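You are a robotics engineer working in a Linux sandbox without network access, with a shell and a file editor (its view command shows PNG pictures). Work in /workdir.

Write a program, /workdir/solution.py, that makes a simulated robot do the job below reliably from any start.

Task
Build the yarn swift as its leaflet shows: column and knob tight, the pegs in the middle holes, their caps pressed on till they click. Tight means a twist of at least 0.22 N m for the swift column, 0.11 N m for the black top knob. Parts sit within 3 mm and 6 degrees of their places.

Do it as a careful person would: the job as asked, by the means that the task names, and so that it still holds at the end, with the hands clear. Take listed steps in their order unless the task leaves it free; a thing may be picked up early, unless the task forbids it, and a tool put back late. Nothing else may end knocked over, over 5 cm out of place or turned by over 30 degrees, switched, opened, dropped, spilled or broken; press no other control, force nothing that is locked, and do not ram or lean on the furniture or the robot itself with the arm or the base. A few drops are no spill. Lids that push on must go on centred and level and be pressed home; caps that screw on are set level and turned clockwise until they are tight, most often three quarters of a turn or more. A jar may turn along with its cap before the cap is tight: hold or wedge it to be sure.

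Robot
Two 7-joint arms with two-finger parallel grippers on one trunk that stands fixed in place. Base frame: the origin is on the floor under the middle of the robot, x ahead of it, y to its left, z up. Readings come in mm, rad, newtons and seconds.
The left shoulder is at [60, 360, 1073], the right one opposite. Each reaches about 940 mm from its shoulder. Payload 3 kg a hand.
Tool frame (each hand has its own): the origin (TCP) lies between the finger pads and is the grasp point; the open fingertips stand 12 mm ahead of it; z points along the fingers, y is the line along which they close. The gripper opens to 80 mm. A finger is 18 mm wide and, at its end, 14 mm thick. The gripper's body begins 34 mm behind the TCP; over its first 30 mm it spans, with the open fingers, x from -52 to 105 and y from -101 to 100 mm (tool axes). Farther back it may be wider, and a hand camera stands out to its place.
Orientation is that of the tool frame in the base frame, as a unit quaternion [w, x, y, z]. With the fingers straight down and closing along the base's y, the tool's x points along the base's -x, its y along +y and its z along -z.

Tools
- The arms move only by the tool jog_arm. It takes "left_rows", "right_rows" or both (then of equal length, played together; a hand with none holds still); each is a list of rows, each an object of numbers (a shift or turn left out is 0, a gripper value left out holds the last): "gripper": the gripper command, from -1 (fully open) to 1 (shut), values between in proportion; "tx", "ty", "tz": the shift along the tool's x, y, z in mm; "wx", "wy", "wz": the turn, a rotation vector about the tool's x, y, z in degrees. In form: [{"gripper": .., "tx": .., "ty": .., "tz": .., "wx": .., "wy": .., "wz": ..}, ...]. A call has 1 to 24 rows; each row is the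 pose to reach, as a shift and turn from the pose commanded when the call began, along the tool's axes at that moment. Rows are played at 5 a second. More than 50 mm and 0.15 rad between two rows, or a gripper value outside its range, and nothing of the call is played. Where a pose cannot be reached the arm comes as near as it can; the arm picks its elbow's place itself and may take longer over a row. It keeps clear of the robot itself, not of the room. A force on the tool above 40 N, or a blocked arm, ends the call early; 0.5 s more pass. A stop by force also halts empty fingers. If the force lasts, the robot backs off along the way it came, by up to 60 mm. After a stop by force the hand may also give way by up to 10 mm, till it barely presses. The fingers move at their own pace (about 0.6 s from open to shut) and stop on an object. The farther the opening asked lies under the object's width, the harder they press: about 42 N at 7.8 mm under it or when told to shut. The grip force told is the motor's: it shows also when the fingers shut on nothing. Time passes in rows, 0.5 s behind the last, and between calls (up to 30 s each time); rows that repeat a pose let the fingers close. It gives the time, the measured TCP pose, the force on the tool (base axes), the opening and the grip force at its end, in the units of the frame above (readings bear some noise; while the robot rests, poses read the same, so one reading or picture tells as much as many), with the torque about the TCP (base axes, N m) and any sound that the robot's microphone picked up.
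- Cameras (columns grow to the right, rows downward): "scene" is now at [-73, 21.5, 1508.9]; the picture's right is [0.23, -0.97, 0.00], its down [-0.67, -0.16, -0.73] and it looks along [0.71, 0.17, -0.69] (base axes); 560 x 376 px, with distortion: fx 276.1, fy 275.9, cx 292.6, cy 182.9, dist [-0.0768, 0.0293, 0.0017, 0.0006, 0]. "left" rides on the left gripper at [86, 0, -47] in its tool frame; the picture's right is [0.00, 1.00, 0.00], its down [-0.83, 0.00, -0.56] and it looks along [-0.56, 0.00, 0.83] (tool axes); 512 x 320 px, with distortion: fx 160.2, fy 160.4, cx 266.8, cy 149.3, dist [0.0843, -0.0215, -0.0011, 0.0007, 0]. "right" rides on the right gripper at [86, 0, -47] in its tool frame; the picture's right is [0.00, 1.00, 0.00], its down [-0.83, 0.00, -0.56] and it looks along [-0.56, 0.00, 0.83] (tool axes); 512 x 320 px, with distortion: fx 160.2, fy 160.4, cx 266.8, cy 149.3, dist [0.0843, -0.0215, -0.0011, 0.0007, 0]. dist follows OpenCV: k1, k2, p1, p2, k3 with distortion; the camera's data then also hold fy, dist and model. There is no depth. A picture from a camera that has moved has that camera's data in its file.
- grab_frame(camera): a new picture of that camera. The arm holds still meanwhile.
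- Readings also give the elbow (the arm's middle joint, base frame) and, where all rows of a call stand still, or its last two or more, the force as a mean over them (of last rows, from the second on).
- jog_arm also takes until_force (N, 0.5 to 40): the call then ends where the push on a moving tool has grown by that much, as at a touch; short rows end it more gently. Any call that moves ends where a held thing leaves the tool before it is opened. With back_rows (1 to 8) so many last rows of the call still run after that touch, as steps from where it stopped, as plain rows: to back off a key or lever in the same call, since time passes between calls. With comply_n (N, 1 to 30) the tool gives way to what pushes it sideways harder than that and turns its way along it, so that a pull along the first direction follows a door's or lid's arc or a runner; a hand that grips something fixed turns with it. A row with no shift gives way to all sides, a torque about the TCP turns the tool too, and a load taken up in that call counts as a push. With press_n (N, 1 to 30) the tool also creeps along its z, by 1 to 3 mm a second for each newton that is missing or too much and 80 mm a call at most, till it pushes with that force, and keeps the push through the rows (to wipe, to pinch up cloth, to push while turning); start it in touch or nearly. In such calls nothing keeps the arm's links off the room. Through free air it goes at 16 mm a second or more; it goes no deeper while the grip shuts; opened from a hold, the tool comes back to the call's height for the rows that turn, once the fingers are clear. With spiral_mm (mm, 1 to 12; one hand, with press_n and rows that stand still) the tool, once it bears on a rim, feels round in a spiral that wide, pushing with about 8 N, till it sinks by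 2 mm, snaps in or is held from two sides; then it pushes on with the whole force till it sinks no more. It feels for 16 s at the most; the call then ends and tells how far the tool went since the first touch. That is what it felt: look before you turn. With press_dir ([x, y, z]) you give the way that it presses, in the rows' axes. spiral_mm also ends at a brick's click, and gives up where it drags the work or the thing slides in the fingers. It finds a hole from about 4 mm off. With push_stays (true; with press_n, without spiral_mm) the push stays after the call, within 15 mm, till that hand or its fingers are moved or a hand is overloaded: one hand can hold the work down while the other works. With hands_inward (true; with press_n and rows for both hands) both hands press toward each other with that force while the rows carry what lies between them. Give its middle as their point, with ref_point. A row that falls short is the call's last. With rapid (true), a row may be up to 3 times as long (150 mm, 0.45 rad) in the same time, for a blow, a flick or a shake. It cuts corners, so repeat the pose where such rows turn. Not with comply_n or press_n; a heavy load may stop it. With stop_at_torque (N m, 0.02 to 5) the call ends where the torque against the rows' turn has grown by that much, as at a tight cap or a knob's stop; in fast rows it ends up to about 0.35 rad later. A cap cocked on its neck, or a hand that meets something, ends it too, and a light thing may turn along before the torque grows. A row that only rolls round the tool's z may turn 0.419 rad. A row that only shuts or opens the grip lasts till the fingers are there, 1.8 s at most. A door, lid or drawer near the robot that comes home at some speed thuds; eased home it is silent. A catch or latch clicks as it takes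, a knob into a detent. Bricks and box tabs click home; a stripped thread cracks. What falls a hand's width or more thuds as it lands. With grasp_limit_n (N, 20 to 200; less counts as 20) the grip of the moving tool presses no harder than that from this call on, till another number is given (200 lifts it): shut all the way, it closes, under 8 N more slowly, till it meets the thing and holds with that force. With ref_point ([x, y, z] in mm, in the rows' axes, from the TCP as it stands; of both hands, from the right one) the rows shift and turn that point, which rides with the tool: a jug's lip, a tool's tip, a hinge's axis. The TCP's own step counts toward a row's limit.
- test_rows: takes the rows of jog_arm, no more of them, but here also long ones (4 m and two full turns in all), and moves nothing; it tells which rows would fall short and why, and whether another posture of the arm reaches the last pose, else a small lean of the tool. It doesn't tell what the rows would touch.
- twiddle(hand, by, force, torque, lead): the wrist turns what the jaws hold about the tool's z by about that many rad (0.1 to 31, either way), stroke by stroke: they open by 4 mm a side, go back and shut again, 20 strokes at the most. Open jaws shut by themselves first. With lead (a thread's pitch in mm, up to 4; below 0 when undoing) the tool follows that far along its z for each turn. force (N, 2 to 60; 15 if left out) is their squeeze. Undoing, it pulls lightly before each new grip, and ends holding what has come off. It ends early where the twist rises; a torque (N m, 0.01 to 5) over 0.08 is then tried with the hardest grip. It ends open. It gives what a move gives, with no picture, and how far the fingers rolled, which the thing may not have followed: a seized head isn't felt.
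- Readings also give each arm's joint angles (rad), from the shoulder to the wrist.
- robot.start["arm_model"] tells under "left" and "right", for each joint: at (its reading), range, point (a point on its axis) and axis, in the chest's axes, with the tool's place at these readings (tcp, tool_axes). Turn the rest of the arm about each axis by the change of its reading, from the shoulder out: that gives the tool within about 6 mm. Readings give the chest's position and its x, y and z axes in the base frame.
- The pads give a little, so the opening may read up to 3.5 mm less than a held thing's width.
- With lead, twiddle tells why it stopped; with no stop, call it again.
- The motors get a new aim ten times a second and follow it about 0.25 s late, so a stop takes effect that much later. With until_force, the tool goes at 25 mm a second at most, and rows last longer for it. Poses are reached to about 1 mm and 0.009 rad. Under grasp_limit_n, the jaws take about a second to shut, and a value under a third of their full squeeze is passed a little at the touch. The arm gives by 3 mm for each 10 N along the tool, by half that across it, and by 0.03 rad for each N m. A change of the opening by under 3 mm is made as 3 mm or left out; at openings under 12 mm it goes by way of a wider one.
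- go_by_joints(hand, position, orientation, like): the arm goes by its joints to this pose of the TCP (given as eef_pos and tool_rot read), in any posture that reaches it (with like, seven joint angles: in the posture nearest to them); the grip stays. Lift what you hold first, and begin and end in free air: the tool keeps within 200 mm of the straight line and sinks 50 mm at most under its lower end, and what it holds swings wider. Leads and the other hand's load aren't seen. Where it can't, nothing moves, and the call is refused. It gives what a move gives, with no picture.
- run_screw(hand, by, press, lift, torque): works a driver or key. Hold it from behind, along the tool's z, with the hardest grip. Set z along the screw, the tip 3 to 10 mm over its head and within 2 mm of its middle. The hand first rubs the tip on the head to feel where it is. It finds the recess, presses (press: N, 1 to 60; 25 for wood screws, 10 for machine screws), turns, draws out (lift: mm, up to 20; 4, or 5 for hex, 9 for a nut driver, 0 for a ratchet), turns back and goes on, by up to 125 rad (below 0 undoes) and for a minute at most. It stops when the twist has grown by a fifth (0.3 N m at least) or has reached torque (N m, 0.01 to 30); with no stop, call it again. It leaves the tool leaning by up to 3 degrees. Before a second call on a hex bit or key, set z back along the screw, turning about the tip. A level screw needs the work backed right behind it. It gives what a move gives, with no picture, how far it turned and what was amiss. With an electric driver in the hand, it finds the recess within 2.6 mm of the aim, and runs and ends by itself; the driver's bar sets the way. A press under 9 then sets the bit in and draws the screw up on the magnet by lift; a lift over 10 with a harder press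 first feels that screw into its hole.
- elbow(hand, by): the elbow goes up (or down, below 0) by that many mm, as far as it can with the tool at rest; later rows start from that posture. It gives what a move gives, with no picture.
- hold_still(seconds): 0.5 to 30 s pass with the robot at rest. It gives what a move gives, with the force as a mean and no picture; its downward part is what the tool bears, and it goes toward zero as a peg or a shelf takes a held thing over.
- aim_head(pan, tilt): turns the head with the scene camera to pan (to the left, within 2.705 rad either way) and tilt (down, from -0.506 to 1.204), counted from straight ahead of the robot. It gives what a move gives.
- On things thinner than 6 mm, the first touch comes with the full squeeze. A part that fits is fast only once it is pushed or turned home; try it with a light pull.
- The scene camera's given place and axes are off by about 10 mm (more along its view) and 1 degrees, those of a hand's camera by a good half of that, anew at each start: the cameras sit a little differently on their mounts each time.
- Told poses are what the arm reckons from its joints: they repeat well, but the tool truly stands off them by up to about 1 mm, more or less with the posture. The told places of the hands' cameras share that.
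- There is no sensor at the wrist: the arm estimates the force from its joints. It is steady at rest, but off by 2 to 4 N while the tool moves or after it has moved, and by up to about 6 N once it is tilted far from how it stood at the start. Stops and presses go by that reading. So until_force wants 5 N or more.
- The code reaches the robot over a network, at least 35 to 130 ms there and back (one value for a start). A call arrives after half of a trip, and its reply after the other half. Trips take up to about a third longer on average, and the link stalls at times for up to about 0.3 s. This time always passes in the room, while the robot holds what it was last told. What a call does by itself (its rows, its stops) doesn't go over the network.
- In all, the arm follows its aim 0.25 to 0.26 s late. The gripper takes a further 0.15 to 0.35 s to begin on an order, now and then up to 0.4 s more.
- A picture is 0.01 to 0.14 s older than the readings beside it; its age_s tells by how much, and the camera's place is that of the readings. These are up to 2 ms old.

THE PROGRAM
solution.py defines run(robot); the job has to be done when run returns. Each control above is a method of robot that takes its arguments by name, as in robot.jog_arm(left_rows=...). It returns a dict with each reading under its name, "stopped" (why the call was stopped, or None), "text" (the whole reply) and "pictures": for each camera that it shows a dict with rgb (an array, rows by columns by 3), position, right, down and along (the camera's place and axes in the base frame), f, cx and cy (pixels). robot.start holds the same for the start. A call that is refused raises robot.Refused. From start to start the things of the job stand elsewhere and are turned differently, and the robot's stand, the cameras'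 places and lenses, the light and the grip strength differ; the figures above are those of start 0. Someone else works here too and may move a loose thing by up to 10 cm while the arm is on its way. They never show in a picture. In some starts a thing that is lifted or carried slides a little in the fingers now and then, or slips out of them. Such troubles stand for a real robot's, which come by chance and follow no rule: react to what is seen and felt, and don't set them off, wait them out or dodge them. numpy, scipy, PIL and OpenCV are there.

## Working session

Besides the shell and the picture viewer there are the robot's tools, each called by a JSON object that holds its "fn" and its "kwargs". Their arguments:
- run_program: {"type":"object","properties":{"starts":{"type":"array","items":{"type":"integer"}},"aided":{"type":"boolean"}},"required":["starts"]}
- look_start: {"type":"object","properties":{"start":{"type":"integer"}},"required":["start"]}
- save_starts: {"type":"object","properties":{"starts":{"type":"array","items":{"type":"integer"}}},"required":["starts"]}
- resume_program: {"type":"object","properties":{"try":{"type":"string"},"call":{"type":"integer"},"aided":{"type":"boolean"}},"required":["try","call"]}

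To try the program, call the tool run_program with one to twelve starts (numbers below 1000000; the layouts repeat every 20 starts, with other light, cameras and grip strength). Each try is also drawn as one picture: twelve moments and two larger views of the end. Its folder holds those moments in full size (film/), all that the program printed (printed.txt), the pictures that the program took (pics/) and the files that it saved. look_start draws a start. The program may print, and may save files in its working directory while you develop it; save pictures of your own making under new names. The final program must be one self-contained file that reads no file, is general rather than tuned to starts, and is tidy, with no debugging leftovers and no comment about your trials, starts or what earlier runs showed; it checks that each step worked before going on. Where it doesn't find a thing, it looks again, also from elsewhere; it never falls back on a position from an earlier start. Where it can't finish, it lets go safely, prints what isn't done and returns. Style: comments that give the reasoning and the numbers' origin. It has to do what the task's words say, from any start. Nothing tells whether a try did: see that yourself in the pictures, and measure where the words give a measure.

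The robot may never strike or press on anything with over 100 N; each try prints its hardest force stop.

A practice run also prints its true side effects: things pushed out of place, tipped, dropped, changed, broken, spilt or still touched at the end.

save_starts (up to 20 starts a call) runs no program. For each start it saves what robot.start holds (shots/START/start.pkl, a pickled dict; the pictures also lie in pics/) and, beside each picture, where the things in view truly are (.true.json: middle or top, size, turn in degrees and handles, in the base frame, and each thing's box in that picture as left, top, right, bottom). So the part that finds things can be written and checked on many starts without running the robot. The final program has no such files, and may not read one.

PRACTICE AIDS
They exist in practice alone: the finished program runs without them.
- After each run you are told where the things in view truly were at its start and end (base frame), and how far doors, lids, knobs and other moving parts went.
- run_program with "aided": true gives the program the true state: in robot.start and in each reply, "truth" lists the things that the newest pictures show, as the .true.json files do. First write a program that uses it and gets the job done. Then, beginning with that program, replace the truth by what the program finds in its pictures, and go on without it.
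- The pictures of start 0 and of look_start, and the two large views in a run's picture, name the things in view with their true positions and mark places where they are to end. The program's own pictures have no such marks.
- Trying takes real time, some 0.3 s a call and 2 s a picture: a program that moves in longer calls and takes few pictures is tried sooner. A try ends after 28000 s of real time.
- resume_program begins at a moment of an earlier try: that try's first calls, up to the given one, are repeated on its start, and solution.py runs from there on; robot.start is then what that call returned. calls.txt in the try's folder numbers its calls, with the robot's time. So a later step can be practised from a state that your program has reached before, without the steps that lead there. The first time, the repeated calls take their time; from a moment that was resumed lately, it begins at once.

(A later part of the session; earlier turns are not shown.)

```bash
cd /workdir && cat src/i_plan.py
```

```text
# ---------------------------------------------------------------------------- planning

# The leaflet's steps, with each part's seats in the studded foot's frame.  The heights follow
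# from the parts: feet 22, column 40, ring 6, arms 20; the knob stops on the spindle's shoulder.
QUARTERS = [k * math.pi / 2 for k in range(4)]
SEATS = {STUDDED_FOOT: [flat(0, 0, 0, 0)], CROSS_FOOT: [flat(0, 0, math.pi / 2, 0)],
         COLUMN: [flat(0, 0, 0, 22)], RING: [flat(0, 0, 0, 62)], PALE_ARM: [flat(0, 0, 0, 68)],
         DARK_ARM: [flat(0, 0, math.pi / 2, 68)], WASHER: [flat(0, 0, 0, 88)],
         KNOB: [flat(0, 0, 0, 93)],
         PEG: [flat(*PEG_CIRCLE * heading(a)[:2], a, 76) for a in QUARTERS],
         CAP: [flat(*PEG_CIRCLE * heading(a)[:2], a, 148) for a in QUARTERS]}
ORDER = list(SEATS)
YAWS = np.arange(24) * 15 * DEG
TURNS = np.array([flat(0, 0, yaw, 0) for yaw in YAWS])
TILTS = (0, -8, -13, -18, -23, -30, -37, 10, 18, 25, 31, 37, 43, 47, 51)    # degrees
DRAG_LEANS = ((0, 0), (-20, 0), (20, 0), (35, 0), (0, 12), (0, -12))    # tilt and roll in degrees
SPOTS = box_points(range(30, 360, 20), range(30, 650, 20), [0])


@functools.cache
def grips(kind):
    """Upright tool poses that hold a part fit for mounting, in the part's frame."""
    return TURNS[::12 if kind.is_bar else 1] @ tool_pose((0, 0, kind.grip_height), 0)


def leaning_grip(kind, tilt, stretch):
    """A grip on a round part by a hand that leans, to reach farther or to clear something.  The
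    part stays 4.5 inside the pads' edges; with `stretch` it is as far out as that allows."""
    c, s = math.cos(tilt), abs(math.sin(tilt))
    height = max(kind.grip_height, 12 * c + 9 * s + 0.5)
    top = kind.band[1]
    # These count outward from the fingertip's lowest corner.
    middle, least = 9 * c - 12 * s, 4.5 * (1 - s)
    most = min(18 * c - 4.5, (top - 4 - (height - 12 * c - 9 * s)) * c / (s + 1e-6))
    out = max(least, most if stretch else min(middle, most))
    return tool_pose(((out - middle) * (1 if tilt > 0 else -1), 0, height), 0, tilt)


@functools.cache
def moving_grips(kind):
    """Ways to take a part just to move it: (how, tool poses in its frame, their costs)."""
    if not kind.is_bar:
        styles = [(leaning_grip(kind, tilt * DEG, stretch), abs(tilt) + 25 * stretch)
                  for tilt in TILTS for stretch in (False, True)]
        turns = np.array([flat(0, 0, yaw, 0) for yaw in np.arange(0, 360, 3) * DEG])
        return [("carry", *zip(*[(turns @ grip, cost) for grip, cost in styles]))]
    # Where the hand has no room at a bar's middle, it takes it farther out or leaning, with the
    # fingertips 10 under its top.  The bar would swing in such a grip, so it is dragged.
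    end, drags = kind.size[0] / 2 - 6, []
    for x, (tilt, roll) in itertools.product(np.linspace(-end, end, 21), DRAG_LEANS):
        tips = tool_pose((x, 0, kind.size[2] - 10 + 9 * abs(math.sin(tilt * DEG))), 0, tilt * DEG)
        drags.append((tips @ pose(rotation=rot((roll * DEG, 0, 0))) @ pose((0, 0, -12)),
                      40 + abs(x) / 3 + abs(tilt) + 5 * abs(roll)))
    return [("carry", [TURNS[::12] @ tool_pose((0, 0, 13), 0)], [0]),
            ("drag", *zip(*[(TURNS[::12] @ grip, cost) for grip, cost in drags]))]


def rescuing_grips(thing):
    """Ways to take a fallen part: tool poses in its frame, their costs, and the part's poses over
    its new place when it is let go."""
    kind, lean = thing.kind, tilt_of(thing.pose)
    if kind.is_bar:
        # Up to 80 off its middle, the pads still hold a bar against its own weight.
        places = list(itertools.product(range(-80, 81, 10), (13, 19, 24), (0, -15, 15, 30)))
        return ([TURNS[::12] @ tool_pose((x, 0, z), 0, tilt * DEG) for x, z, tilt in places],
                [abs(x) + z + abs(tilt) for x, z, tilt in places], [np.eye(4)] * len(places))
    if lean < 45 * DEG:
        _, styles, costs = moving_grips(kind)[0]
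        return styles, costs, [np.eye(4)] * len(costs)
    # A tumbled part is taken with the hand tilted one way and let go with it tilted the other.
    # That stands a tall part up.  Close to the bench the hand has only some 60 degrees of tilt;
    # a low part rights itself from there, or drops on its side if it was upside down.
    waist = pose((0, 0, np.clip(kind.grip_height, kind.band[0] + 4, kind.band[1] - 4)))
    height, found = (resting(kind, lean) @ waist)[2, 3], []
    for tilt, turn in itertools.product(np.multiply(TILTS, DEG),
                                        range(24) if lean == math.pi else (0, 12)):
        corner = np.array([-9 * np.sign(tilt), 0, 12])    # the fingertip's lowest one
        share = max(1 + (height - 1) / apply(tool_pose((0, 0, 0), 0, tilt), corner)[2], 0)
        inner = wrap(tilt + (lean if turn == 12 else -lean))
        grip = waist @ tool_pose((0, 0, 0), YAWS[turn], inner) @ pose(-share * corner)
        last = np.clip(inner, *np.multiply((-45, 80) if kind.size[2] > 50 else (-15, 47), DEG))
        release = resting(kind, last - inner) @ flat(0, 0, -YAWS[turn], 0)
        tips = apply(release @ grip, finger_points(kind.grip_width))[:, 2].min()
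        found.append((grip[None], 3 * abs(last - inner) / DEG + abs(tilt) / DEG,
                      raised(release, max(1 - tips, 0))))
    return zip(*found)


@functools.cache
def ground(kind, margin, height=0.0):
    """Points of a part's underside, widened by a margin."""
    points = footprint(kind, 10.0)
    return points * (1 + 2 * margin / np.array([*kind.size[:2], 1])) + height * UP


def on_bench(bench, poses, points):
    spread = (inv(bench.frame) @ poses)[:, :2] @ np.insert(points, 3, 1, axis=1).T
    return (spread.min((1, 2)) > 0) & (spread[:, 1].max(1) < TABLE_WIDTH)


def opening_for(kind, bench):
    return kind.grip_width + 8 + 3 * bench.margin


def cramped(good, span):
    """For each pose of a round of turns, how near the blocked ones are."""
    return sum(~np.roll(good, k, -1) / abs(k) for k in range(-span, span + 1) if k)


@dataclass
class Move:
    hand: Hand
    thing: Thing
    target: Thing        # the same part where it is to go
    opening: float
    start: np.ndarray    # the tool's pose at either end
    end: np.ndarray
    how: str             # "mount", "carry" or "drag"
    release: np.ndarray = field(default_factory=lambda: np.eye(4))    # the part over its target

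    def way(self):
        """Poses of the part wherever the move has it down on the bench."""
        start, end = self.thing.pose, self.target.pose
        turn = wrap(yaw_of(end) - yaw_of(start))
        return np.array([pose(start[:3, 3] + f * (end - start)[:3, 3], rot(UP * f * turn) @ start[:3, :3])
                         for f in np.linspace(0, 1, 18 if self.how == "drag" else 2)])


class Plan:
    """Decides what to do next.  The bench is crowded and partly beyond an upright hand's reach,
    so it looks ahead to each part's turn; a part that couldn't be mounted from where it lies
    is first moved to where it can."""

    def __init__(self, bench, hands, fixed, loose, seats):
        self.bench, self.hands, self.fixed, self.loose, self.seats = bench, hands, fixed, loose, seats
        self.known = {}    # mounting moves, by what stands on the bench

    def after(self, move):
        plan = copy.copy(self)
        plan.loose = [thing for thing in self.loose if thing is not move.thing]
        if move.how == "mount":
            plan.fixed = self.fixed + [move.target]
            plan.seats = [seat for seat in self.seats if seat is not move.target]
        else:
            plan.loose.append(move.target)
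        return plan

    def things_at(self, kind):
        """What else stands there at a kind's turn; of pegs and caps, any may be the last."""
        step, many = ORDER.index(kind), len(SEATS[kind]) > 1
        return (self.fixed + [seat for seat in self.seats if ORDER.index(seat.kind) < step + many]
                + [thing for thing in self.loose if ORDER.index(thing.kind) > step - many])

    def best(self, room, hand, poses, opening, cost=0.0):
        """The clear pose among a round of turns that is farthest from blocked ones, or None."""
        good = room.usable(hand, poses, opening)
        if not good.any():
            return None
        cost = cost + cramped(good, 2) + 0.2 * np.abs(hand.posture(poses).roll)
        return poses[np.argmin(np.where(good, cost, np.inf))]

    def placings(self, seat, room):
        """For each hand that can work at a seat, the tool's pose there."""
        kind = seat.kind
        if kind.is_bar:
            wings = ground(kind, 6, 1)
            if room.riding(seat.pose[None], wings[np.abs(wings[:, 0]) > 34], 1)[0] < 0:
                return {}
        poses = raised(seat.pose, 14 if kind in (CROSS_FOOT, DARK_ARM) else 3) @ grips(kind)
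        # The camera judges sideways offsets best, and along the arms the fingers can feel.
        askew = 4 * np.abs(TURNS[:, 1, 0]) if kind in (PEG, CAP) else 0.0
        ends = {hand: self.best(room, hand, poses, opening_for(kind, self.bench), askew)
                for hand in self.hands}
        return {hand: end for hand, end in ends.items() if end is not None}

    def in_the_way(self, kind, poses, margin):
        """Where a part would lie on the ground of feet that are laid before its turn."""
        feet = [seat for seat in self.seats if seat.kind in ORDER[:min(2, ORDER.index(kind))]]
        return Room(self.bench, feet).riding(poses, ground(kind, margin, 1), 1) < 0

    def mounts(self, kind, things):
        """Moves that mount as many parts of a kind as possible, each on a seat of its own."""
        room, opening = Room(self.bench, self.things_at(kind)), opening_for(kind, self.bench)
        seats = [(seat, self.placings(seat, room)) for seat in self.seats if seat.kind is kind]
        covered = self.in_the_way(kind, np.array([thing.pose for thing in things]), 5)
        options = []
        for thing, is_covered in zip(things, covered):
            starts = {hand: self.best(room, hand, thing.pose @ grips(kind), opening)
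                      for hand in self.hands if not (is_covered or thing.fallen)}
            options.append([[Move(hand, thing, seat, opening, starts[hand], end, "mount")
                             for hand, end in ends.items() if starts.get(hand) is not None]
                            for seat, ends in seats])
        return max(([row[k][0] for row, k in zip(options, order) if row[k]]
                    for order in itertools.permutations(range(len(seats)), len(things))), key=len)

    def ready(self):
        """The mounting moves that will be possible as things lie now."""
        moves = []
        for kind in ORDER:
            things = [thing for thing in self.loose if thing.kind is kind]
            key = frozenset([*self.things_at(kind), *things, len(things)])
            if things and key not in self.known:
                self.known[key] = self.mounts(kind, things)
            moves += self.known[key] if things else []
        return moves

    def waiting(self):
        ready = {move.thing for move in self.ready()}
        return sorted((thing for thing in self.loose if thing not in ready),
                      key=lambda thing: ORDER.index(thing.kind))

    def holds(self, thing, others):
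        """The best ways for each hand to move a thing from among others, as (cost, move without
        its end), and the room that they fit in.  The margin is given up if need be."""
        ways = ([("carry", *rescuing_grips(thing))] if thing.fallen else
                [(*way, [np.eye(4)] * len(way[1])) for way in moving_grips(thing.kind)])
        for bench in (self.bench, self.bench.tight):
            room, found = Room(bench, [other for other in others if other is not thing]), []
            opening = opening_for(thing.kind, bench)
            for hand, (how, styles, costs, releases) in itertools.product(self.hands, ways):
                poses = (thing.pose @ np.array(styles)).reshape(-1, 4, 4)
                good = room.usable(hand, poses, opening, 2 * bench.margin).reshape(len(styles), -1)
                cost = np.array(costs)[:, None] + 5 * cramped(good, 5 * (not thing.kind.is_bar))
                cost = np.where(good, cost, np.inf).ravel()
                for k in np.argsort(cost)[:4 if how == "drag" or thing.fallen else 1]:
                    if cost[k] < np.inf:
                        found.append((cost[k], Move(hand, thing, None, opening, poses[k].copy(),
                                                    None, how, releases[k // good.shape[1]])))
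            if found:
                break
        return found, room

    def spot_costs(self, thing, poses, room):
        """How bad each place is for a thing: far, cramped, in the way or useless at its turn."""
        kind = thing.kind
        cost = np.linalg.norm(poses[:, :3, 3] - thing.place, axis=1) / 4
        for margin, penalty in ((5, np.inf), (14, 60), (24, 30)):
            points, live = ground(kind, margin, 1), np.isfinite(cost)
            cost[live] += np.where((room.riding(poses[live], points, 1) < 0)
                                   | ~on_bench(self.bench, poses[live], points), penalty, 0)
        live = np.isfinite(cost)
        later = Room(self.bench, [other for other in self.things_at(kind) if other is not thing])
        taken = [move.target for move in self.ready() if move.thing is not thing]
        seats = [seat for seat in self.seats if seat.kind is kind and seat not in taken]
        tools = (poses[live, None] @ grips(kind)).reshape(-1, 4, 4)
        ways = sum((later.clear(hand, tools, opening_for(kind, self.bench) + 4, 15.0)
                    for hand in {hand for seat in seats for hand in self.placings(seat, later)}),
                   np.zeros(len(tools))).reshape(-1, len(grips(kind))).mean(1)
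        cost[live] += (np.where(ways > 0, 150 * np.maximum(0.3 - ways, 0), 500)
                       + 700 * self.in_the_way(kind, poses[live], 12))
        return cost

    def relays(self, thing, spacing):
        """Moves of a thing to free places that lie that far apart, the most promising first."""
        kind = thing.kind
        holds, room = self.holds(thing, self.fixed + self.loose)
        if not holds:
            return
        places = apply(self.bench.frame, SPOTS).repeat(len(YAWS), 0)
        turns = np.tile(wrap(YAWS), len(SPOTS))

        def on_the_way(chosen, share):
            poses = np.tile(np.eye(4), (len(places[chosen]), 1, 1))
            yaws = yaw_of(thing.pose) + share * turns[chosen]
            poses[:, :3, :3] = Rotation.from_rotvec(np.outer(yaws, UP)).as_matrix()
            poses[:, :3, 3] = thing.place + share * (places[chosen] - thing.place)
            return poses

        poses = on_the_way(slice(None), 1.0)
        alike = poses.reshape(len(SPOTS), -1, 4, 4)[:, :12 if kind.is_bar else 1]
        cost = self.spot_costs(thing, alike.reshape(-1, 4, 4), room).reshape(len(SPOTS), -1)
        cost = np.tile(cost, len(YAWS) // cost.shape[1]).ravel()
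        costs, held = [], [move.release @ inv(thing.pose) @ move.start for _, move in holds]
        for (extra, move), grip in zip(holds, held):
            hand, dragged = move.hand, move.how == "drag"
            good = np.isfinite(cost) & (np.abs(turns) < (1.6 if dragged else 4))
            good[good] = room.usable(hand, poses[good] @ grip, move.opening, 10.0)
            for share in np.arange(0.06, 1, 0.06) if dragged else ():
                way = on_the_way(good, share)
                good[good] = (room.clear(hand, way @ grip, move.opening, 0.0)
                              & (room.riding(way, ground(kind, 0, 1), 0) > 0))
            costs.append(np.where(good, cost + extra + (10 + 30 * dragged) * np.abs(turns), np.inf))
        costs = np.array(costs)
        while np.isfinite(costs.min()):
            k, place = np.unravel_index(costs.argmin(), costs.shape)
            yield replace(holds[k][1], target=Thing(kind, poses[place].copy()),
                          end=poses[place] @ held[k])
            costs[:, np.linalg.norm(places - places[place], axis=1) < spacing] = np.inf

    def allows(self, move, thing):
        """Whether a move can be made with that thing standing by."""
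        room, way = Room(self.bench.tight, [thing]), move.way()
        return (room.clear(move.hand, way @ inv(way[0]) @ move.start, move.opening + 4, 0.0).all()
                and room.riding(way, ground(move.thing.kind, 4, 1), 0).min() > 0)

    def improves(self, move, by=1):
        return len(self.after(move).waiting()) <= len(self.waiting()) - by

    def remedy(self, thing):
        """Moves of a thing, one or else two, after which fewer parts wait."""
        for move in itertools.islice(self.relays(thing, 50), 3):
            if self.improves(move):
                return [move]
        for move in itertools.islice(self.relays(thing, 80), 3):
            plan = self.after(move)
            for second in itertools.islice(plan.relays(move.target, 50), 1):
                if len(plan.after(second).waiting()) < len(self.waiting()):
                    return [move, second]
        return []

    def without(self, things):
        plan = copy.copy(self)
        plan.loose = [thing for thing in self.loose if thing not in things]
        return plan

    def ways_for(self, thing):
        """The moves that make a thing ready: none if it is, None if there are none."""
        return [] if thing not in self.waiting() else self.remedy(thing) or None

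    def make_room(self, thing):
        """A move of one of the parts that keep a thing waiting.  They are found by taking all
        others off in thought and putting back each one that still leaves a way."""
        blockers = sorted((t for t in self.loose if t is not thing and not t.racked),
                          key=lambda other: -apart(other.pose, thing.pose))
        moves = self.without(blockers).ways_for(thing)
        if moves is None:
            return None
        for other in list(blockers):
            plan = self.without([t for t in blockers if t is not other])
            still = all(self.allows(move, other) for move in moves) and plan.serves(moves, thing)
            again = moves if still else plan.ways_for(thing)
            if again is not None:
                moves = again
                blockers.remove(other)
        for other in reversed(blockers):
            rest = [t for t in blockers if t is not other]
            for move in itertools.islice(self.relays(other, 45), 25):
                if (all(self.allows(later, move.target) for later in moves)
                        and self.after(move).without(rest).serves(moves, thing)
                        and self.improves(move, 0)):
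                    return move
        return None

    def serves(self, moves, thing):
        """Whether a thing is ready after these moves of it."""
        plan = functools.reduce(Plan.after, moves, self)
        return (moves[-1].target if moves else thing) not in plan.waiting()

    def next_move(self):
        waiting = self.waiting()
        due = min(ORDER.index(thing.kind) for thing in self.loose)
        mount = next((move for move in self.ready() if move.thing.kind is ORDER[due]), None)
        hops = []
        for thing in waiting:
            moves = [] if thing.racked else self.remedy(thing)
            if len(moves) == 1 or moves and thing.fallen:
                return moves[0]
            hops.append(moves)
        # The others may go on waiting, as the bench empties, unless this step builds over them.
        for thing, moves in zip(waiting, hops):
            if mount is None or not self.holds(thing, self.fixed + [mount.target])[0]:
                move = moves[0] if moves else self.make_room(thing)
                if move:
                    return move
        return mount

    def rehearse(self, most):
        """The moves to the end, if it takes no more than that many besides mounting."""
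        plan, moves = self, []
        while plan.loose:
            move = plan.next_move()
            if move is None or sum(m.how != "mount" for m in moves + [move]) > most:
                return None
            moves.append(move)
            plan = plan.after(move)
        return moves


def seats_at(site):
    return [Thing(kind, site @ seat, False) for kind in ORDER for seat in SEATS[kind]]


def choose_site(bench, hands, fixed, loose):
    """Where to build: the place from which the job can be rehearsed in the fewest moves."""
    foot = next(thing for thing in loose if thing.kind is STUDDED_FOOT)
    sites = np.array([foot.pose] + [bench.frame @ flat(x, y, yaw * DEG, 0) for x in range(105, 250, 15)
                                    for y in range(200, 540, 20) for yaw in range(0, 180, 15)])
    pegs = [thing for thing in loose if thing.kind is PEG]
    room = Room(bench, fixed + pegs)
    feet = [apply(SEATS[kind][0], ground(kind, 8, 1)) for kind in (STUDDED_FOOT, CROSS_FOOT)]
    arms = np.vstack([apply(SEATS[kind][0], ground(kind, 10)) for kind in (PALE_ARM, DARK_ARM)])
    sites = sites[on_bench(bench, sites, np.vstack(feet))
                  & (room.riding(sites, np.vstack([*feet, arms]), 1) > 0)]

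    def reach(hand, places):
        return hand.posture(np.array([tool_pose(m[:3, 3], 0) for m in places])).slack

    # Each peg needs a hand that reaches both it and a hole.
    can = sum((reach(hand, [raised(peg.pose, 57) for peg in pegs]) > 4)[:, None, None]
              & np.array([reach(hand, sites @ raised(seat, 57)) > 8 for seat in SEATS[PEG]])
              for hand in hands)
    matched = np.any([can[range(4), order].all(0) for order in itertools.permutations(range(4))], 0)
    sites = sites[matched & (reach(hands[0], sites) > 30)]
    # A first, rough count of the parts that would be built over.
    cost = np.linalg.norm(sites[:, :3, 3] - foot.place, axis=1) / 1000
    for thing in loose:
        step = ORDER.index(thing.kind)
        if thing.kind not in (STUDDED_FOOT, PEG):
            over = np.vstack([*feet[:step], *[arms * (1, 1, 0) + UP] * (step > 5)])
            cost += (Room(bench, [thing]).riding(sites, over, 1) < 0) * (1 + thing.kind.is_bar)
    plans = []
    for site in sites[np.argsort(cost)]:
        if len(plans) < 30 and all(apart(site, other) > 35 or abs(yaw_of(inv(other) @ site)) > 0.4
                                   for other, _ in plans):
            plans.append((site, Plan(bench, hands, fixed, loose, seats_at(site))))
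    if not plans:
        raise Trouble("there is no place to build within reach of the pegs")
    plans.sort(key=lambda item: len(item[1].waiting()))
    best, most = None, 12
    for count, (site, plan) in enumerate(plans):
        if best is not None and (len(plan.waiting()) > most or count > 5):
            break
        moves = plan.rehearse(most)
        if moves:
            best, most = site, len(moves) - len(loose) - 1
    return plans[0][0] if best is None else best
```

```bash
cd /workdir && cat src/l_skills.py src/m_build.py
```

```text
# ---------------------------------------------------------------------------- handling parts

HIGH = 135.0       # an empty hand looks round from here, over any part that stands on the bench
HOVER = 14.0       # over a part's first contact; this clears the spindle's thread, 9 long
BLOCKED = 1.3      # the arm gives 0.3 mm per N, so this lag behind the aim means about 4 N
TOUCH = 12.0       # N, well over the 6 N by which the arm's force reading can be off
# Heights over its seat where a part first meets the swift and where the fingers let it go.
ENTRIES = {CROSS_FOOT: (23, 11), COLUMN: (12, 5), RING: (31, 0.5), PALE_ARM: (25, 0.5),
           DARK_ARM: (20, 11), WASHER: (5, 0.5), KNOB: (9, 6), PEG: (12, -1), CAP: (8, 2)}


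class Changed(Trouble):
    """Things don't lie as was planned for, but it is known how they do."""


def upright(thing, height):
    """The pose of a thing as if it stood straight, through its axis at that height."""
    return flat(*apply(thing.pose, (0, 0, height))[:2], yaw_of(thing.pose), thing.place[2])


def holding(hand, part_pose, near):
    """The tool's pose that puts its load at a pose, as near to another as symmetry allows."""
    tool = part_pose @ inv(hand.load.pose)
    turn = yaw_and_lean(near)[0] - yaw_and_lean(tool)[0]
    if hand.load.kind.is_bar:
        turn = round(turn / math.pi) * math.pi
    return part_pose @ flat(0, 0, turn, 0) @ inv(hand.load.pose)


class Handler(Survey):
    """Takes parts, moves them about the bench and sets them into their seats."""

    def __init__(self, robot):
        super().__init__(robot)
        self.swift = None

    def loose(self):
        return [t for t in self.things if t.kind is not RACK and t not in self.swift.parts]

    def shows(self, views, thing):
        """Whether the pictures bear a thing out, or at least don't speak against it."""
        score, seen = support(views, thing, self.scene())
        return seen < 30 or score > 0.15

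    def refit(self, views, thing):
        """Corrects a loose thing's pose, or raises Trouble if it isn't there."""
        groups, play = [[thing]], LYING_FLAT
        if thing.kind is PEG:
            pegs = [t for t in self.loose() if t.kind is PEG]
            groups = [[t for t in self.things if t.kind is RACK] + pegs] + [[peg] for peg in pegs]
            play = [LYING_FLAT] + [PLAY[PEG]] * len(pegs)
        best_fit(views, groups, self.scene(), play, (FROM_NEAR, FROM_AFAR, (16, 12, *FROM_AFAR)))
        if support(views, thing, self.scene())[0] < 0.15:
            raise Trouble(f"the {thing.kind.name} isn't where it was")

    def refit_swift(self, views, **options):
        self.swift.fit(views, self.scene(), **options)
        for part in self.swift.built():
            if not self.shows(views, part):
                raise Trouble(f"the {part.kind.name} doesn't show on the swift")

    def look_round(self, hand):
        """A picture, and a check that the loose parts in it still lie where they did."""
        views = [self.look(hand)]
        for thing in self.loose():
            known = thing.pose
            adjust(views, [[thing]], self.scene(), LYING_FLAT / 2, reaches=(3, 2))
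            there, thing.pose = self.shows(views, thing), known
            if not there:
                raise Trouble(f"the {thing.kind.name} isn't where it was")
        return views

    def grasp(self, move):
        """Takes hold of the part of a move, looking twice on the way down."""
        hand, thing, kind = move.hand, move.thing, move.thing.kind
        planned = move.start
        grip = inv(upright(thing, kind.grip_height)) @ planned
        self.go(hand, raised(planned, TABLE_Z + HIGH - planned[2, 3]), self.unseen_room(),
                move.opening)
        self.refit(self.look_round(hand), thing)
        for hover in (max(25, kind.size[2] - kind.grip_height + 22), 0):
            move.start = upright(thing, kind.grip_height) @ grip
            if apart(move.start, planned) > 3:
                raise Changed(f"the {kind.name} lies a little elsewhere")
            if hover:
                hand.move(raised(move.start, hover), step=25)
                self.refit([self.look(hand)], thing)
        if not hand.glide(move.start, 5, until_force=TOUCH):
            raise Trouble(f"the fingers met something at the {kind.name}")
        hand.grip()
        if not hand.holds(kind):
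            raise Trouble(f"the fingers closed to {hand.opening:.0f} mm on the {kind.name}")

    def take(self, move):
        hand, thing = move.hand, move.thing
        self.grasp(move)
        standing = upright(thing, thing.kind.grip_height)
        in_hand = inv(move.start) @ standing
        in_hand[:3, 3] = apply(inv(hand.pose), standing[:3, 3]) * (1, 0, 1)
        hand.load = Thing(thing.kind, in_hand)
        self.things.remove(thing)
        # Slowly at first: a peg has to come straight out of the rack.
        hand.move(raised(hand.aim, 20), step=7)

    def look_at_load(self, hand):
        """A picture, from which the load's pose in the fingers is corrected."""
        kind = hand.load.kind
        if not hand.holds(kind):
            raise Trouble(f"the {kind.name} slipped out of the fingers")
        view = self.look(hand)
        # It can only slide and swing between the pads, in the tool's x and z.
        pivot = Thing(kind, view.tool, False)
        best_fit([view], [[pivot, *view.load]], self.scene(),
                 np.array([3, 0.3, 0.15, 0.2 * DEG, 0.5 * DEG, 0.5 * DEG * kind.is_bar]),
                 (FROM_NEAR, FROM_AFAR))
        hand.load.pose = inv(view.tool) @ view.load[0].pose
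        return view

    def let_go(self, hand, thing, opening):
        hand.grip(opening)
        hand.load, thing.present = None, True
        self.things.append(thing)

    def withdraw(self, hand, thing):
        """Lifts the open hand off a thing and looks back at it."""
        hand.move(raised(hand.aim, max(35, thing.kind.size[2] - thing.kind.grip_height + 22)),
                  step=15)
        return [self.look(hand)]

    def set_down(self, move):
        hand, target = move.hand, move.target
        self.go(hand, raised(holding(hand, target.pose, move.end), 20), self.room())
        self.look_at_load(hand)
        end = holding(hand, target.pose, move.end)
        hand.glide(raised(end, -0.5), 4, until_force=TOUCH)
        if hand.pose[2, 3] > end[2, 3] + 4:
            raise Trouble(f"the {target.kind.name} met something on its way down")
        self.let_go(hand, target, move.opening)
        return self.withdraw(hand, target)

    def carry(self, move):
        self.take(move)
        self.refit(self.set_down(move), move.target)

    def drag(self, move):
        hand, thing = move.hand, move.thing
        self.grasp(move)
        way = move.way()
        tools = raised(way @ inv(way[0]) @ move.start, 0.7)
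        arrived = hand.play([*tools, tools[-1]])
        now = raised(hand.pose @ inv(move.start) @ way[0], -0.7)
        thing.pose = flat(*now[:2, 3], yaw_of(now))
        hand.grip(move.opening)
        if not arrived:
            raise Trouble(f"the {thing.kind.name} met something as it was dragged")
        hand.move(raised(hand.aim, 70), step=20)
        self.refit([self.look(hand)], thing)

    def line_up(self, hand, seat, near):
        """Brings the load over its seat.  Returns the tool's pose at their first contact.  The
        load hides much of the seat, so that is seen from the side first; the last picture shows
        both, so that the camera's and the arm's own errors cancel."""
        def contact():
            entry = apply(seat.pose, (0, 0, ENTRIES[seat.kind][0]))
            return holding(hand, flat(*entry[:2], yaw_of(seat.pose), entry[2]), near)

        room, load = self.room(), apply(hand.load.pose, ground(seat.kind, 0))
        sides = raised(contact(), HOVER + 20) @ np.array([pose((0, y, 0)) for y in (50, -50, 0)])
        clear = room.clear(hand, sides, hand.opening, 3.0, 5.0, load) | [False, False, True]
        self.go(hand, sides[clear][0], room)
        views = [self.look_at_load(hand)]
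        self.refit_swift(views)
        hand.move(raised(contact(), HOVER + 20), raised(contact(), HOVER), step=15)
        views.append(self.look_at_load(hand))
        self.refit_swift(views)
        return contact()

    def feel_in(self, hand, contact, depths, searches):
        """Lowers the load past its first contact.  Where it bears on a rim, it is led round
        under that light push till it drops in.  Returns whether it got down."""
        hand.move(raised(contact, 2), step=5)
        for depth in depths:
            goal = raised(contact, -depth)
            hand.glide(goal, 1.5)
            for search in searches:
                if hand.lag() > BLOCKED:
                    hand.play([shifted(goal, shift) for shift in search] + [goal] * 2)
            if hand.lag() > BLOCKED:
                return False
        return True

    def insert(self, hand, seat, near):
        """Sets the load into its seat, as far as the fingers take it."""
        first, last = ENTRIES[seat.kind]
        depth = first - last
        circles = [[radius * heading(k * math.pi / 4) for k in range(10)] for radius in (1, 1.7, 2.5)]
        for attempt in range(4):
            contact = self.line_up(hand, seat, near)
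            if seat.kind is PEG:
                # The arm rocks 8 mm under a peg that misses, and circles would only spin it.
                out = unit((seat.place - self.swift.foot.place) * (1, 1, 0))
                depths, searches = [11], [[k * out for k in (1, -1, 2, -2)]]
            else:
                depths, searches = [d for d in (2.5, 5, 7.5) if d < depth + 1], circles
            if self.feel_in(hand, contact, depths, searches):
                hand.glide(raised(contact, -depth), 4, until_force=TOUCH)
                if hand.pose[2, 3] < contact[2, 3] - depth + 2.5:
                    return
            hand.move(raised(contact, HOVER), step=5)
        raise Trouble(f"the {seat.kind.name} didn't go onto its seat")


# ---------------------------------------------------------------------------- building

STROKE = 270 * DEG
# Pitch, turns from where the part rests on its thread, the twist to be felt at the end, and over
# how many steps that is averaged: each move leaves the torque reading off by about 0.1 N m.
THREADS = {COLUMN: (1.25, 4.0, 0.24, 16), KNOB: (1.0, 6.0, 0.2, 10)}


class Builder(Handler):
    """The leaflet's steps."""

    def __init__(self, robot):
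        super().__init__(robot)
        self.move = self.unfinished = None

    def sweep(self, hand, part, height, opening):
        """The longest clockwise turn that the hand can make over a part: its first pose and its
        angle."""
        poses = flat(*part.place[:2], 0, part.place[2]) @ TURNS @ tool_pose((0, 0, height), 0)
        poses = poses[np.argsort(-hand.side * hand.posture(poses).roll)]
        good = self.room(part).clear(hand, poses, opening)
        runs = [list(run) for ok, run in itertools.groupby(range(len(poses)), good.take) if ok]
        run = max(runs, key=len, default=[])
        if len(run) < 3:
            raise Trouble(f"there is no room to turn the {part.kind.name}")
        return poses[run[0]], min((len(run) - 1) * YAWS[1], STROKE)

    def run_down(self, hand, part):
        """Screws a part, which the hand still holds, to a quarter turn short of its seat."""
        kind, home = part.kind, self.swift.offset[part].copy()
        pitch, turns = THREADS[kind][:2]
        opening, left = kind.grip_width + 10, (turns - 0.25) * 2 * math.pi
        rise = turns * pitch
        while left > 0.1:
            self.swift.offset[part] = home + rise * UP
            self.swift.settle()
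            start, angle = self.sweep(hand, part, kind.grip_height, opening)
            if not hand.holds(kind):
                hand.roll_to(start)
                self.refit_swift([self.look(hand)])
                hand.move(shifted(start, (part.place - start[:3, 3]) * (1, 1, 0)))
                hand.grip(limit=20)
            angle = min(angle, left)
            advance = pitch * angle / (2 * math.pi)
            # A push of about 8 N keeps the feet from turning along.
            hand.glide(raised(hand.aim, -2.5), 2.5)
            hand.roll(angle, advance)
            hand.grip(opening)
            left, rise = left - angle, rise - advance
        self.swift.offset[part] = home
        self.swift.settle()

    def tighten(self, hand, part):
        """Turns on in small steps till the twist is there.  The knob's thread is saved by the
        whole swift, which turns along from 0.25 N m.  The bare feet would do so too soon, so the
        column is taken by its rim while the palm presses on its spindle; there the fingers slip
        at 0.27 to 0.37 N m."""
        kind = part.kind
        wanted, count = THREADS[kind][2:]
        height, opening, twists = 52 if kind is COLUMN else kind.grip_height, 44, [0.0] * count
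        for _ in range(6):
            start, angle = self.sweep(hand, part, height, opening)
            self.come_over(hand, start, opening)
            self.refit_swift([self.look(hand)])
            hand.move(shifted(start, (part.place - start[:3, 3]) * (1, 1, 0)), step=5)
            if kind is COLUMN:
                hand.press(29)
            hand.grip(limit=35 if kind is COLUMN else 20)
            while angle > 0 and np.mean(twists[-count:]) < wanted:
                step = (2 if np.mean(twists[-3:]) > 0.1 else 6) * DEG
                hand.roll(step)
                twists.append(hand.twist)
                angle -= step
            hand.grip(opening)
            if np.mean(twists[-count:]) >= wanted:
                return
        raise Trouble(f"the {kind.name} doesn't get tight")

    def come_over(self, hand, goal, opening):
        """Brings the open hand to 24 mm over a pose at the swift's middle."""
        goal = raised(goal, 24)
        if apart(hand.aim, goal) < 4:
            hand.move(raised(hand.aim, goal[2, 3] - hand.aim[2, 3]), step=10)
            hand.grip(opening)
            hand.roll_to(goal)
        else:
            self.go(hand, goal, self.room(), opening)

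    def press_home(self, hand, bar):
        """A lapping bar was let go half way down, and may have caught and tilted.  The wide open
        fingers, one on each half of it, push it level and flush, and shift it to and fro if it
        still catches."""
        poses = bar.pose @ TURNS[6::12] @ tool_pose((0, 0, bar.kind.size[2] + 12), 0)
        flush = self.plan().best(self.room(bar), hand, raised(poses, 1), 80)
        if flush is None:
            raise Trouble(f"there is no room to press the {bar.kind.name} home")
        self.come_over(hand, flush, 80)
        for _ in range(5):
            hand.glide(raised(flush, -4.5), 3, until_force=TOUCH)
            if hand.pose[2, 3] < flush[2, 3] + 0.5:
                return
            caught = raised(flush, hand.pose[2, 3] - 4 - flush[2, 3])
            hand.play([caught @ pose((0, y, 0)) for y in (0, 2, 2, -2, -2, 0, 0)])
        raise Trouble(f"the {bar.kind.name} doesn't go flush")

    def click_on(self, hand):
        """Pushes the held cap down till it is heard to snap, which takes about 14 N."""
        heard, free = False, hand.force[2]
        for _ in range(18):
            if heard or hand.force[2] - free > 26:
                break
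            hand.glide(raised(hand.aim, -2), 2)
            heard = "heard:" in hand.text
        # The arms tip under the push; they have to come back up before the fingers open.
        hand.glide(raised(hand.aim, max(hand.lag() - 0.5, 0)), 2)
        return heard

    def swing_back(self, hand):
        """Turns the arms back over the feet by the peg or cap that the hand holds."""
        askew = self.swift.askew()
        if abs(askew) > 2 * DEG:
            axis = pose(self.swift.part(COLUMN).place)
            count = math.ceil(abs(askew) / (2 * DEG))
            swings = [axis @ flat(0, 0, -askew * k / count, 0) @ inv(axis) for k in range(count + 1)]
            hand.play([pose((swing @ hand.aim)[:3, 3], hand.aim[:3, :3]) for swing in swings])
            arm = self.swift.part(PALE_ARM)
            self.swift.move(arm, swings[-1] @ arm.pose)

    def mount(self, move):
        hand, seat, kind = move.hand, move.target, move.thing.kind
        near = move.end
        if kind in THREADS:
            near = self.sweep(hand, seat, kind.grip_height, kind.grip_width + 10)[0]
        self.take(move)
        if kind is STUDDED_FOOT:
            self.refit_swift(self.set_down(move))
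            return
        self.insert(hand, seat, near)
        if kind is CAP and not self.click_on(hand):
            raise Trouble("a cap didn't click")
        if kind in (PEG, CAP):
            self.swing_back(hand)
        if kind in THREADS:
            hand.load, seat.present = None, True
            self.things.append(seat)
            self.unfinished = hand, seat
            self.run_down(hand, seat)
        else:
            self.let_go(hand, seat, move.opening)
            self.unfinished = hand, seat
        self.finish()

    def finish(self):
        """What is left of a step once its part is on the swift."""
        hand, seat = self.unfinished
        if seat.kind in THREADS:
            self.tighten(hand, seat)
        if seat.kind in (CROSS_FOOT, DARK_ARM):
            self.press_home(hand, seat)
        self.unfinished = None
        self.refit_swift(self.withdraw(hand, seat))

    def plan(self):
        loose = self.loose()
        fixed = [thing for thing in self.things if thing not in loose]
        return Plan(self.bench, self.hands, fixed, loose, self.swift.empty_seats())

    def prepare(self):
        views, missing = self.survey()
        rack = [thing for thing in self.things if thing.kind is RACK]
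        loose = [thing for thing in self.things if thing.kind is not RACK]
        self.swift = Swift(choose_site(self.bench, self.hands, rack, loose))

    def step(self):
        if self.unfinished:
            return self.finish()
        self.move = move = self.plan().next_move()
        if move is None:
            raise Trouble("no hand can get at the next part")
        try:
            {"mount": self.mount, "carry": self.carry, "drag": self.drag}[move.how](move)
        except Changed:
            pass

    def free_hand(self):
        """After a trouble: lifts the hand clear, and puts back what it still holds."""
        hand = self.busy
        if hand is None:
            return
        if hand.load and not hand.holds(hand.load.kind):
            hand.load = None
        if not hand.load:
            hand.grip(min(hand.opening + 10, 80))
        hand.aim = hand.pose.copy() if hand.error(hand.aim) > 15 else hand.aim
        hand.move(drawn_in(hand, raised(hand.aim, 45)), step=10)
        if hand.load:
            move = self.move
            self.set_down(Move(hand, move.thing, move.thing, move.opening, move.start, move.start,
                               "carry"))

    def look_again(self):
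        """Looks the bench over, and searches for whatever isn't where it was."""
        views = []
        for hand in sorted(self.hands, key=lambda hand: hand is not self.busy):
            views += [v for place in OVERVIEWS[hand.name] for v in self.look_from(hand, *place)]
        if self.swift.built():
            self.swift.fit(views, self.scene())
        for thing in self.loose():
            near = nearest_views(views, thing)
            known = thing.pose
            adjust(near, [[thing]], self.scene(), LYING_FLAT / 2)
            if thing.kind is PEG:
                thing.pose = known
            elif support(near, thing, self.scene())[0] < 0.25:
                self.things.remove(thing)
        missing = self.find_parts(views)
        if missing or sum(thing.kind is PEG for thing in self.things) < 4:
            raise Stuck(f"not found: {[kind.name for kind in missing]}")


class Stuck(Exception):
    pass
```

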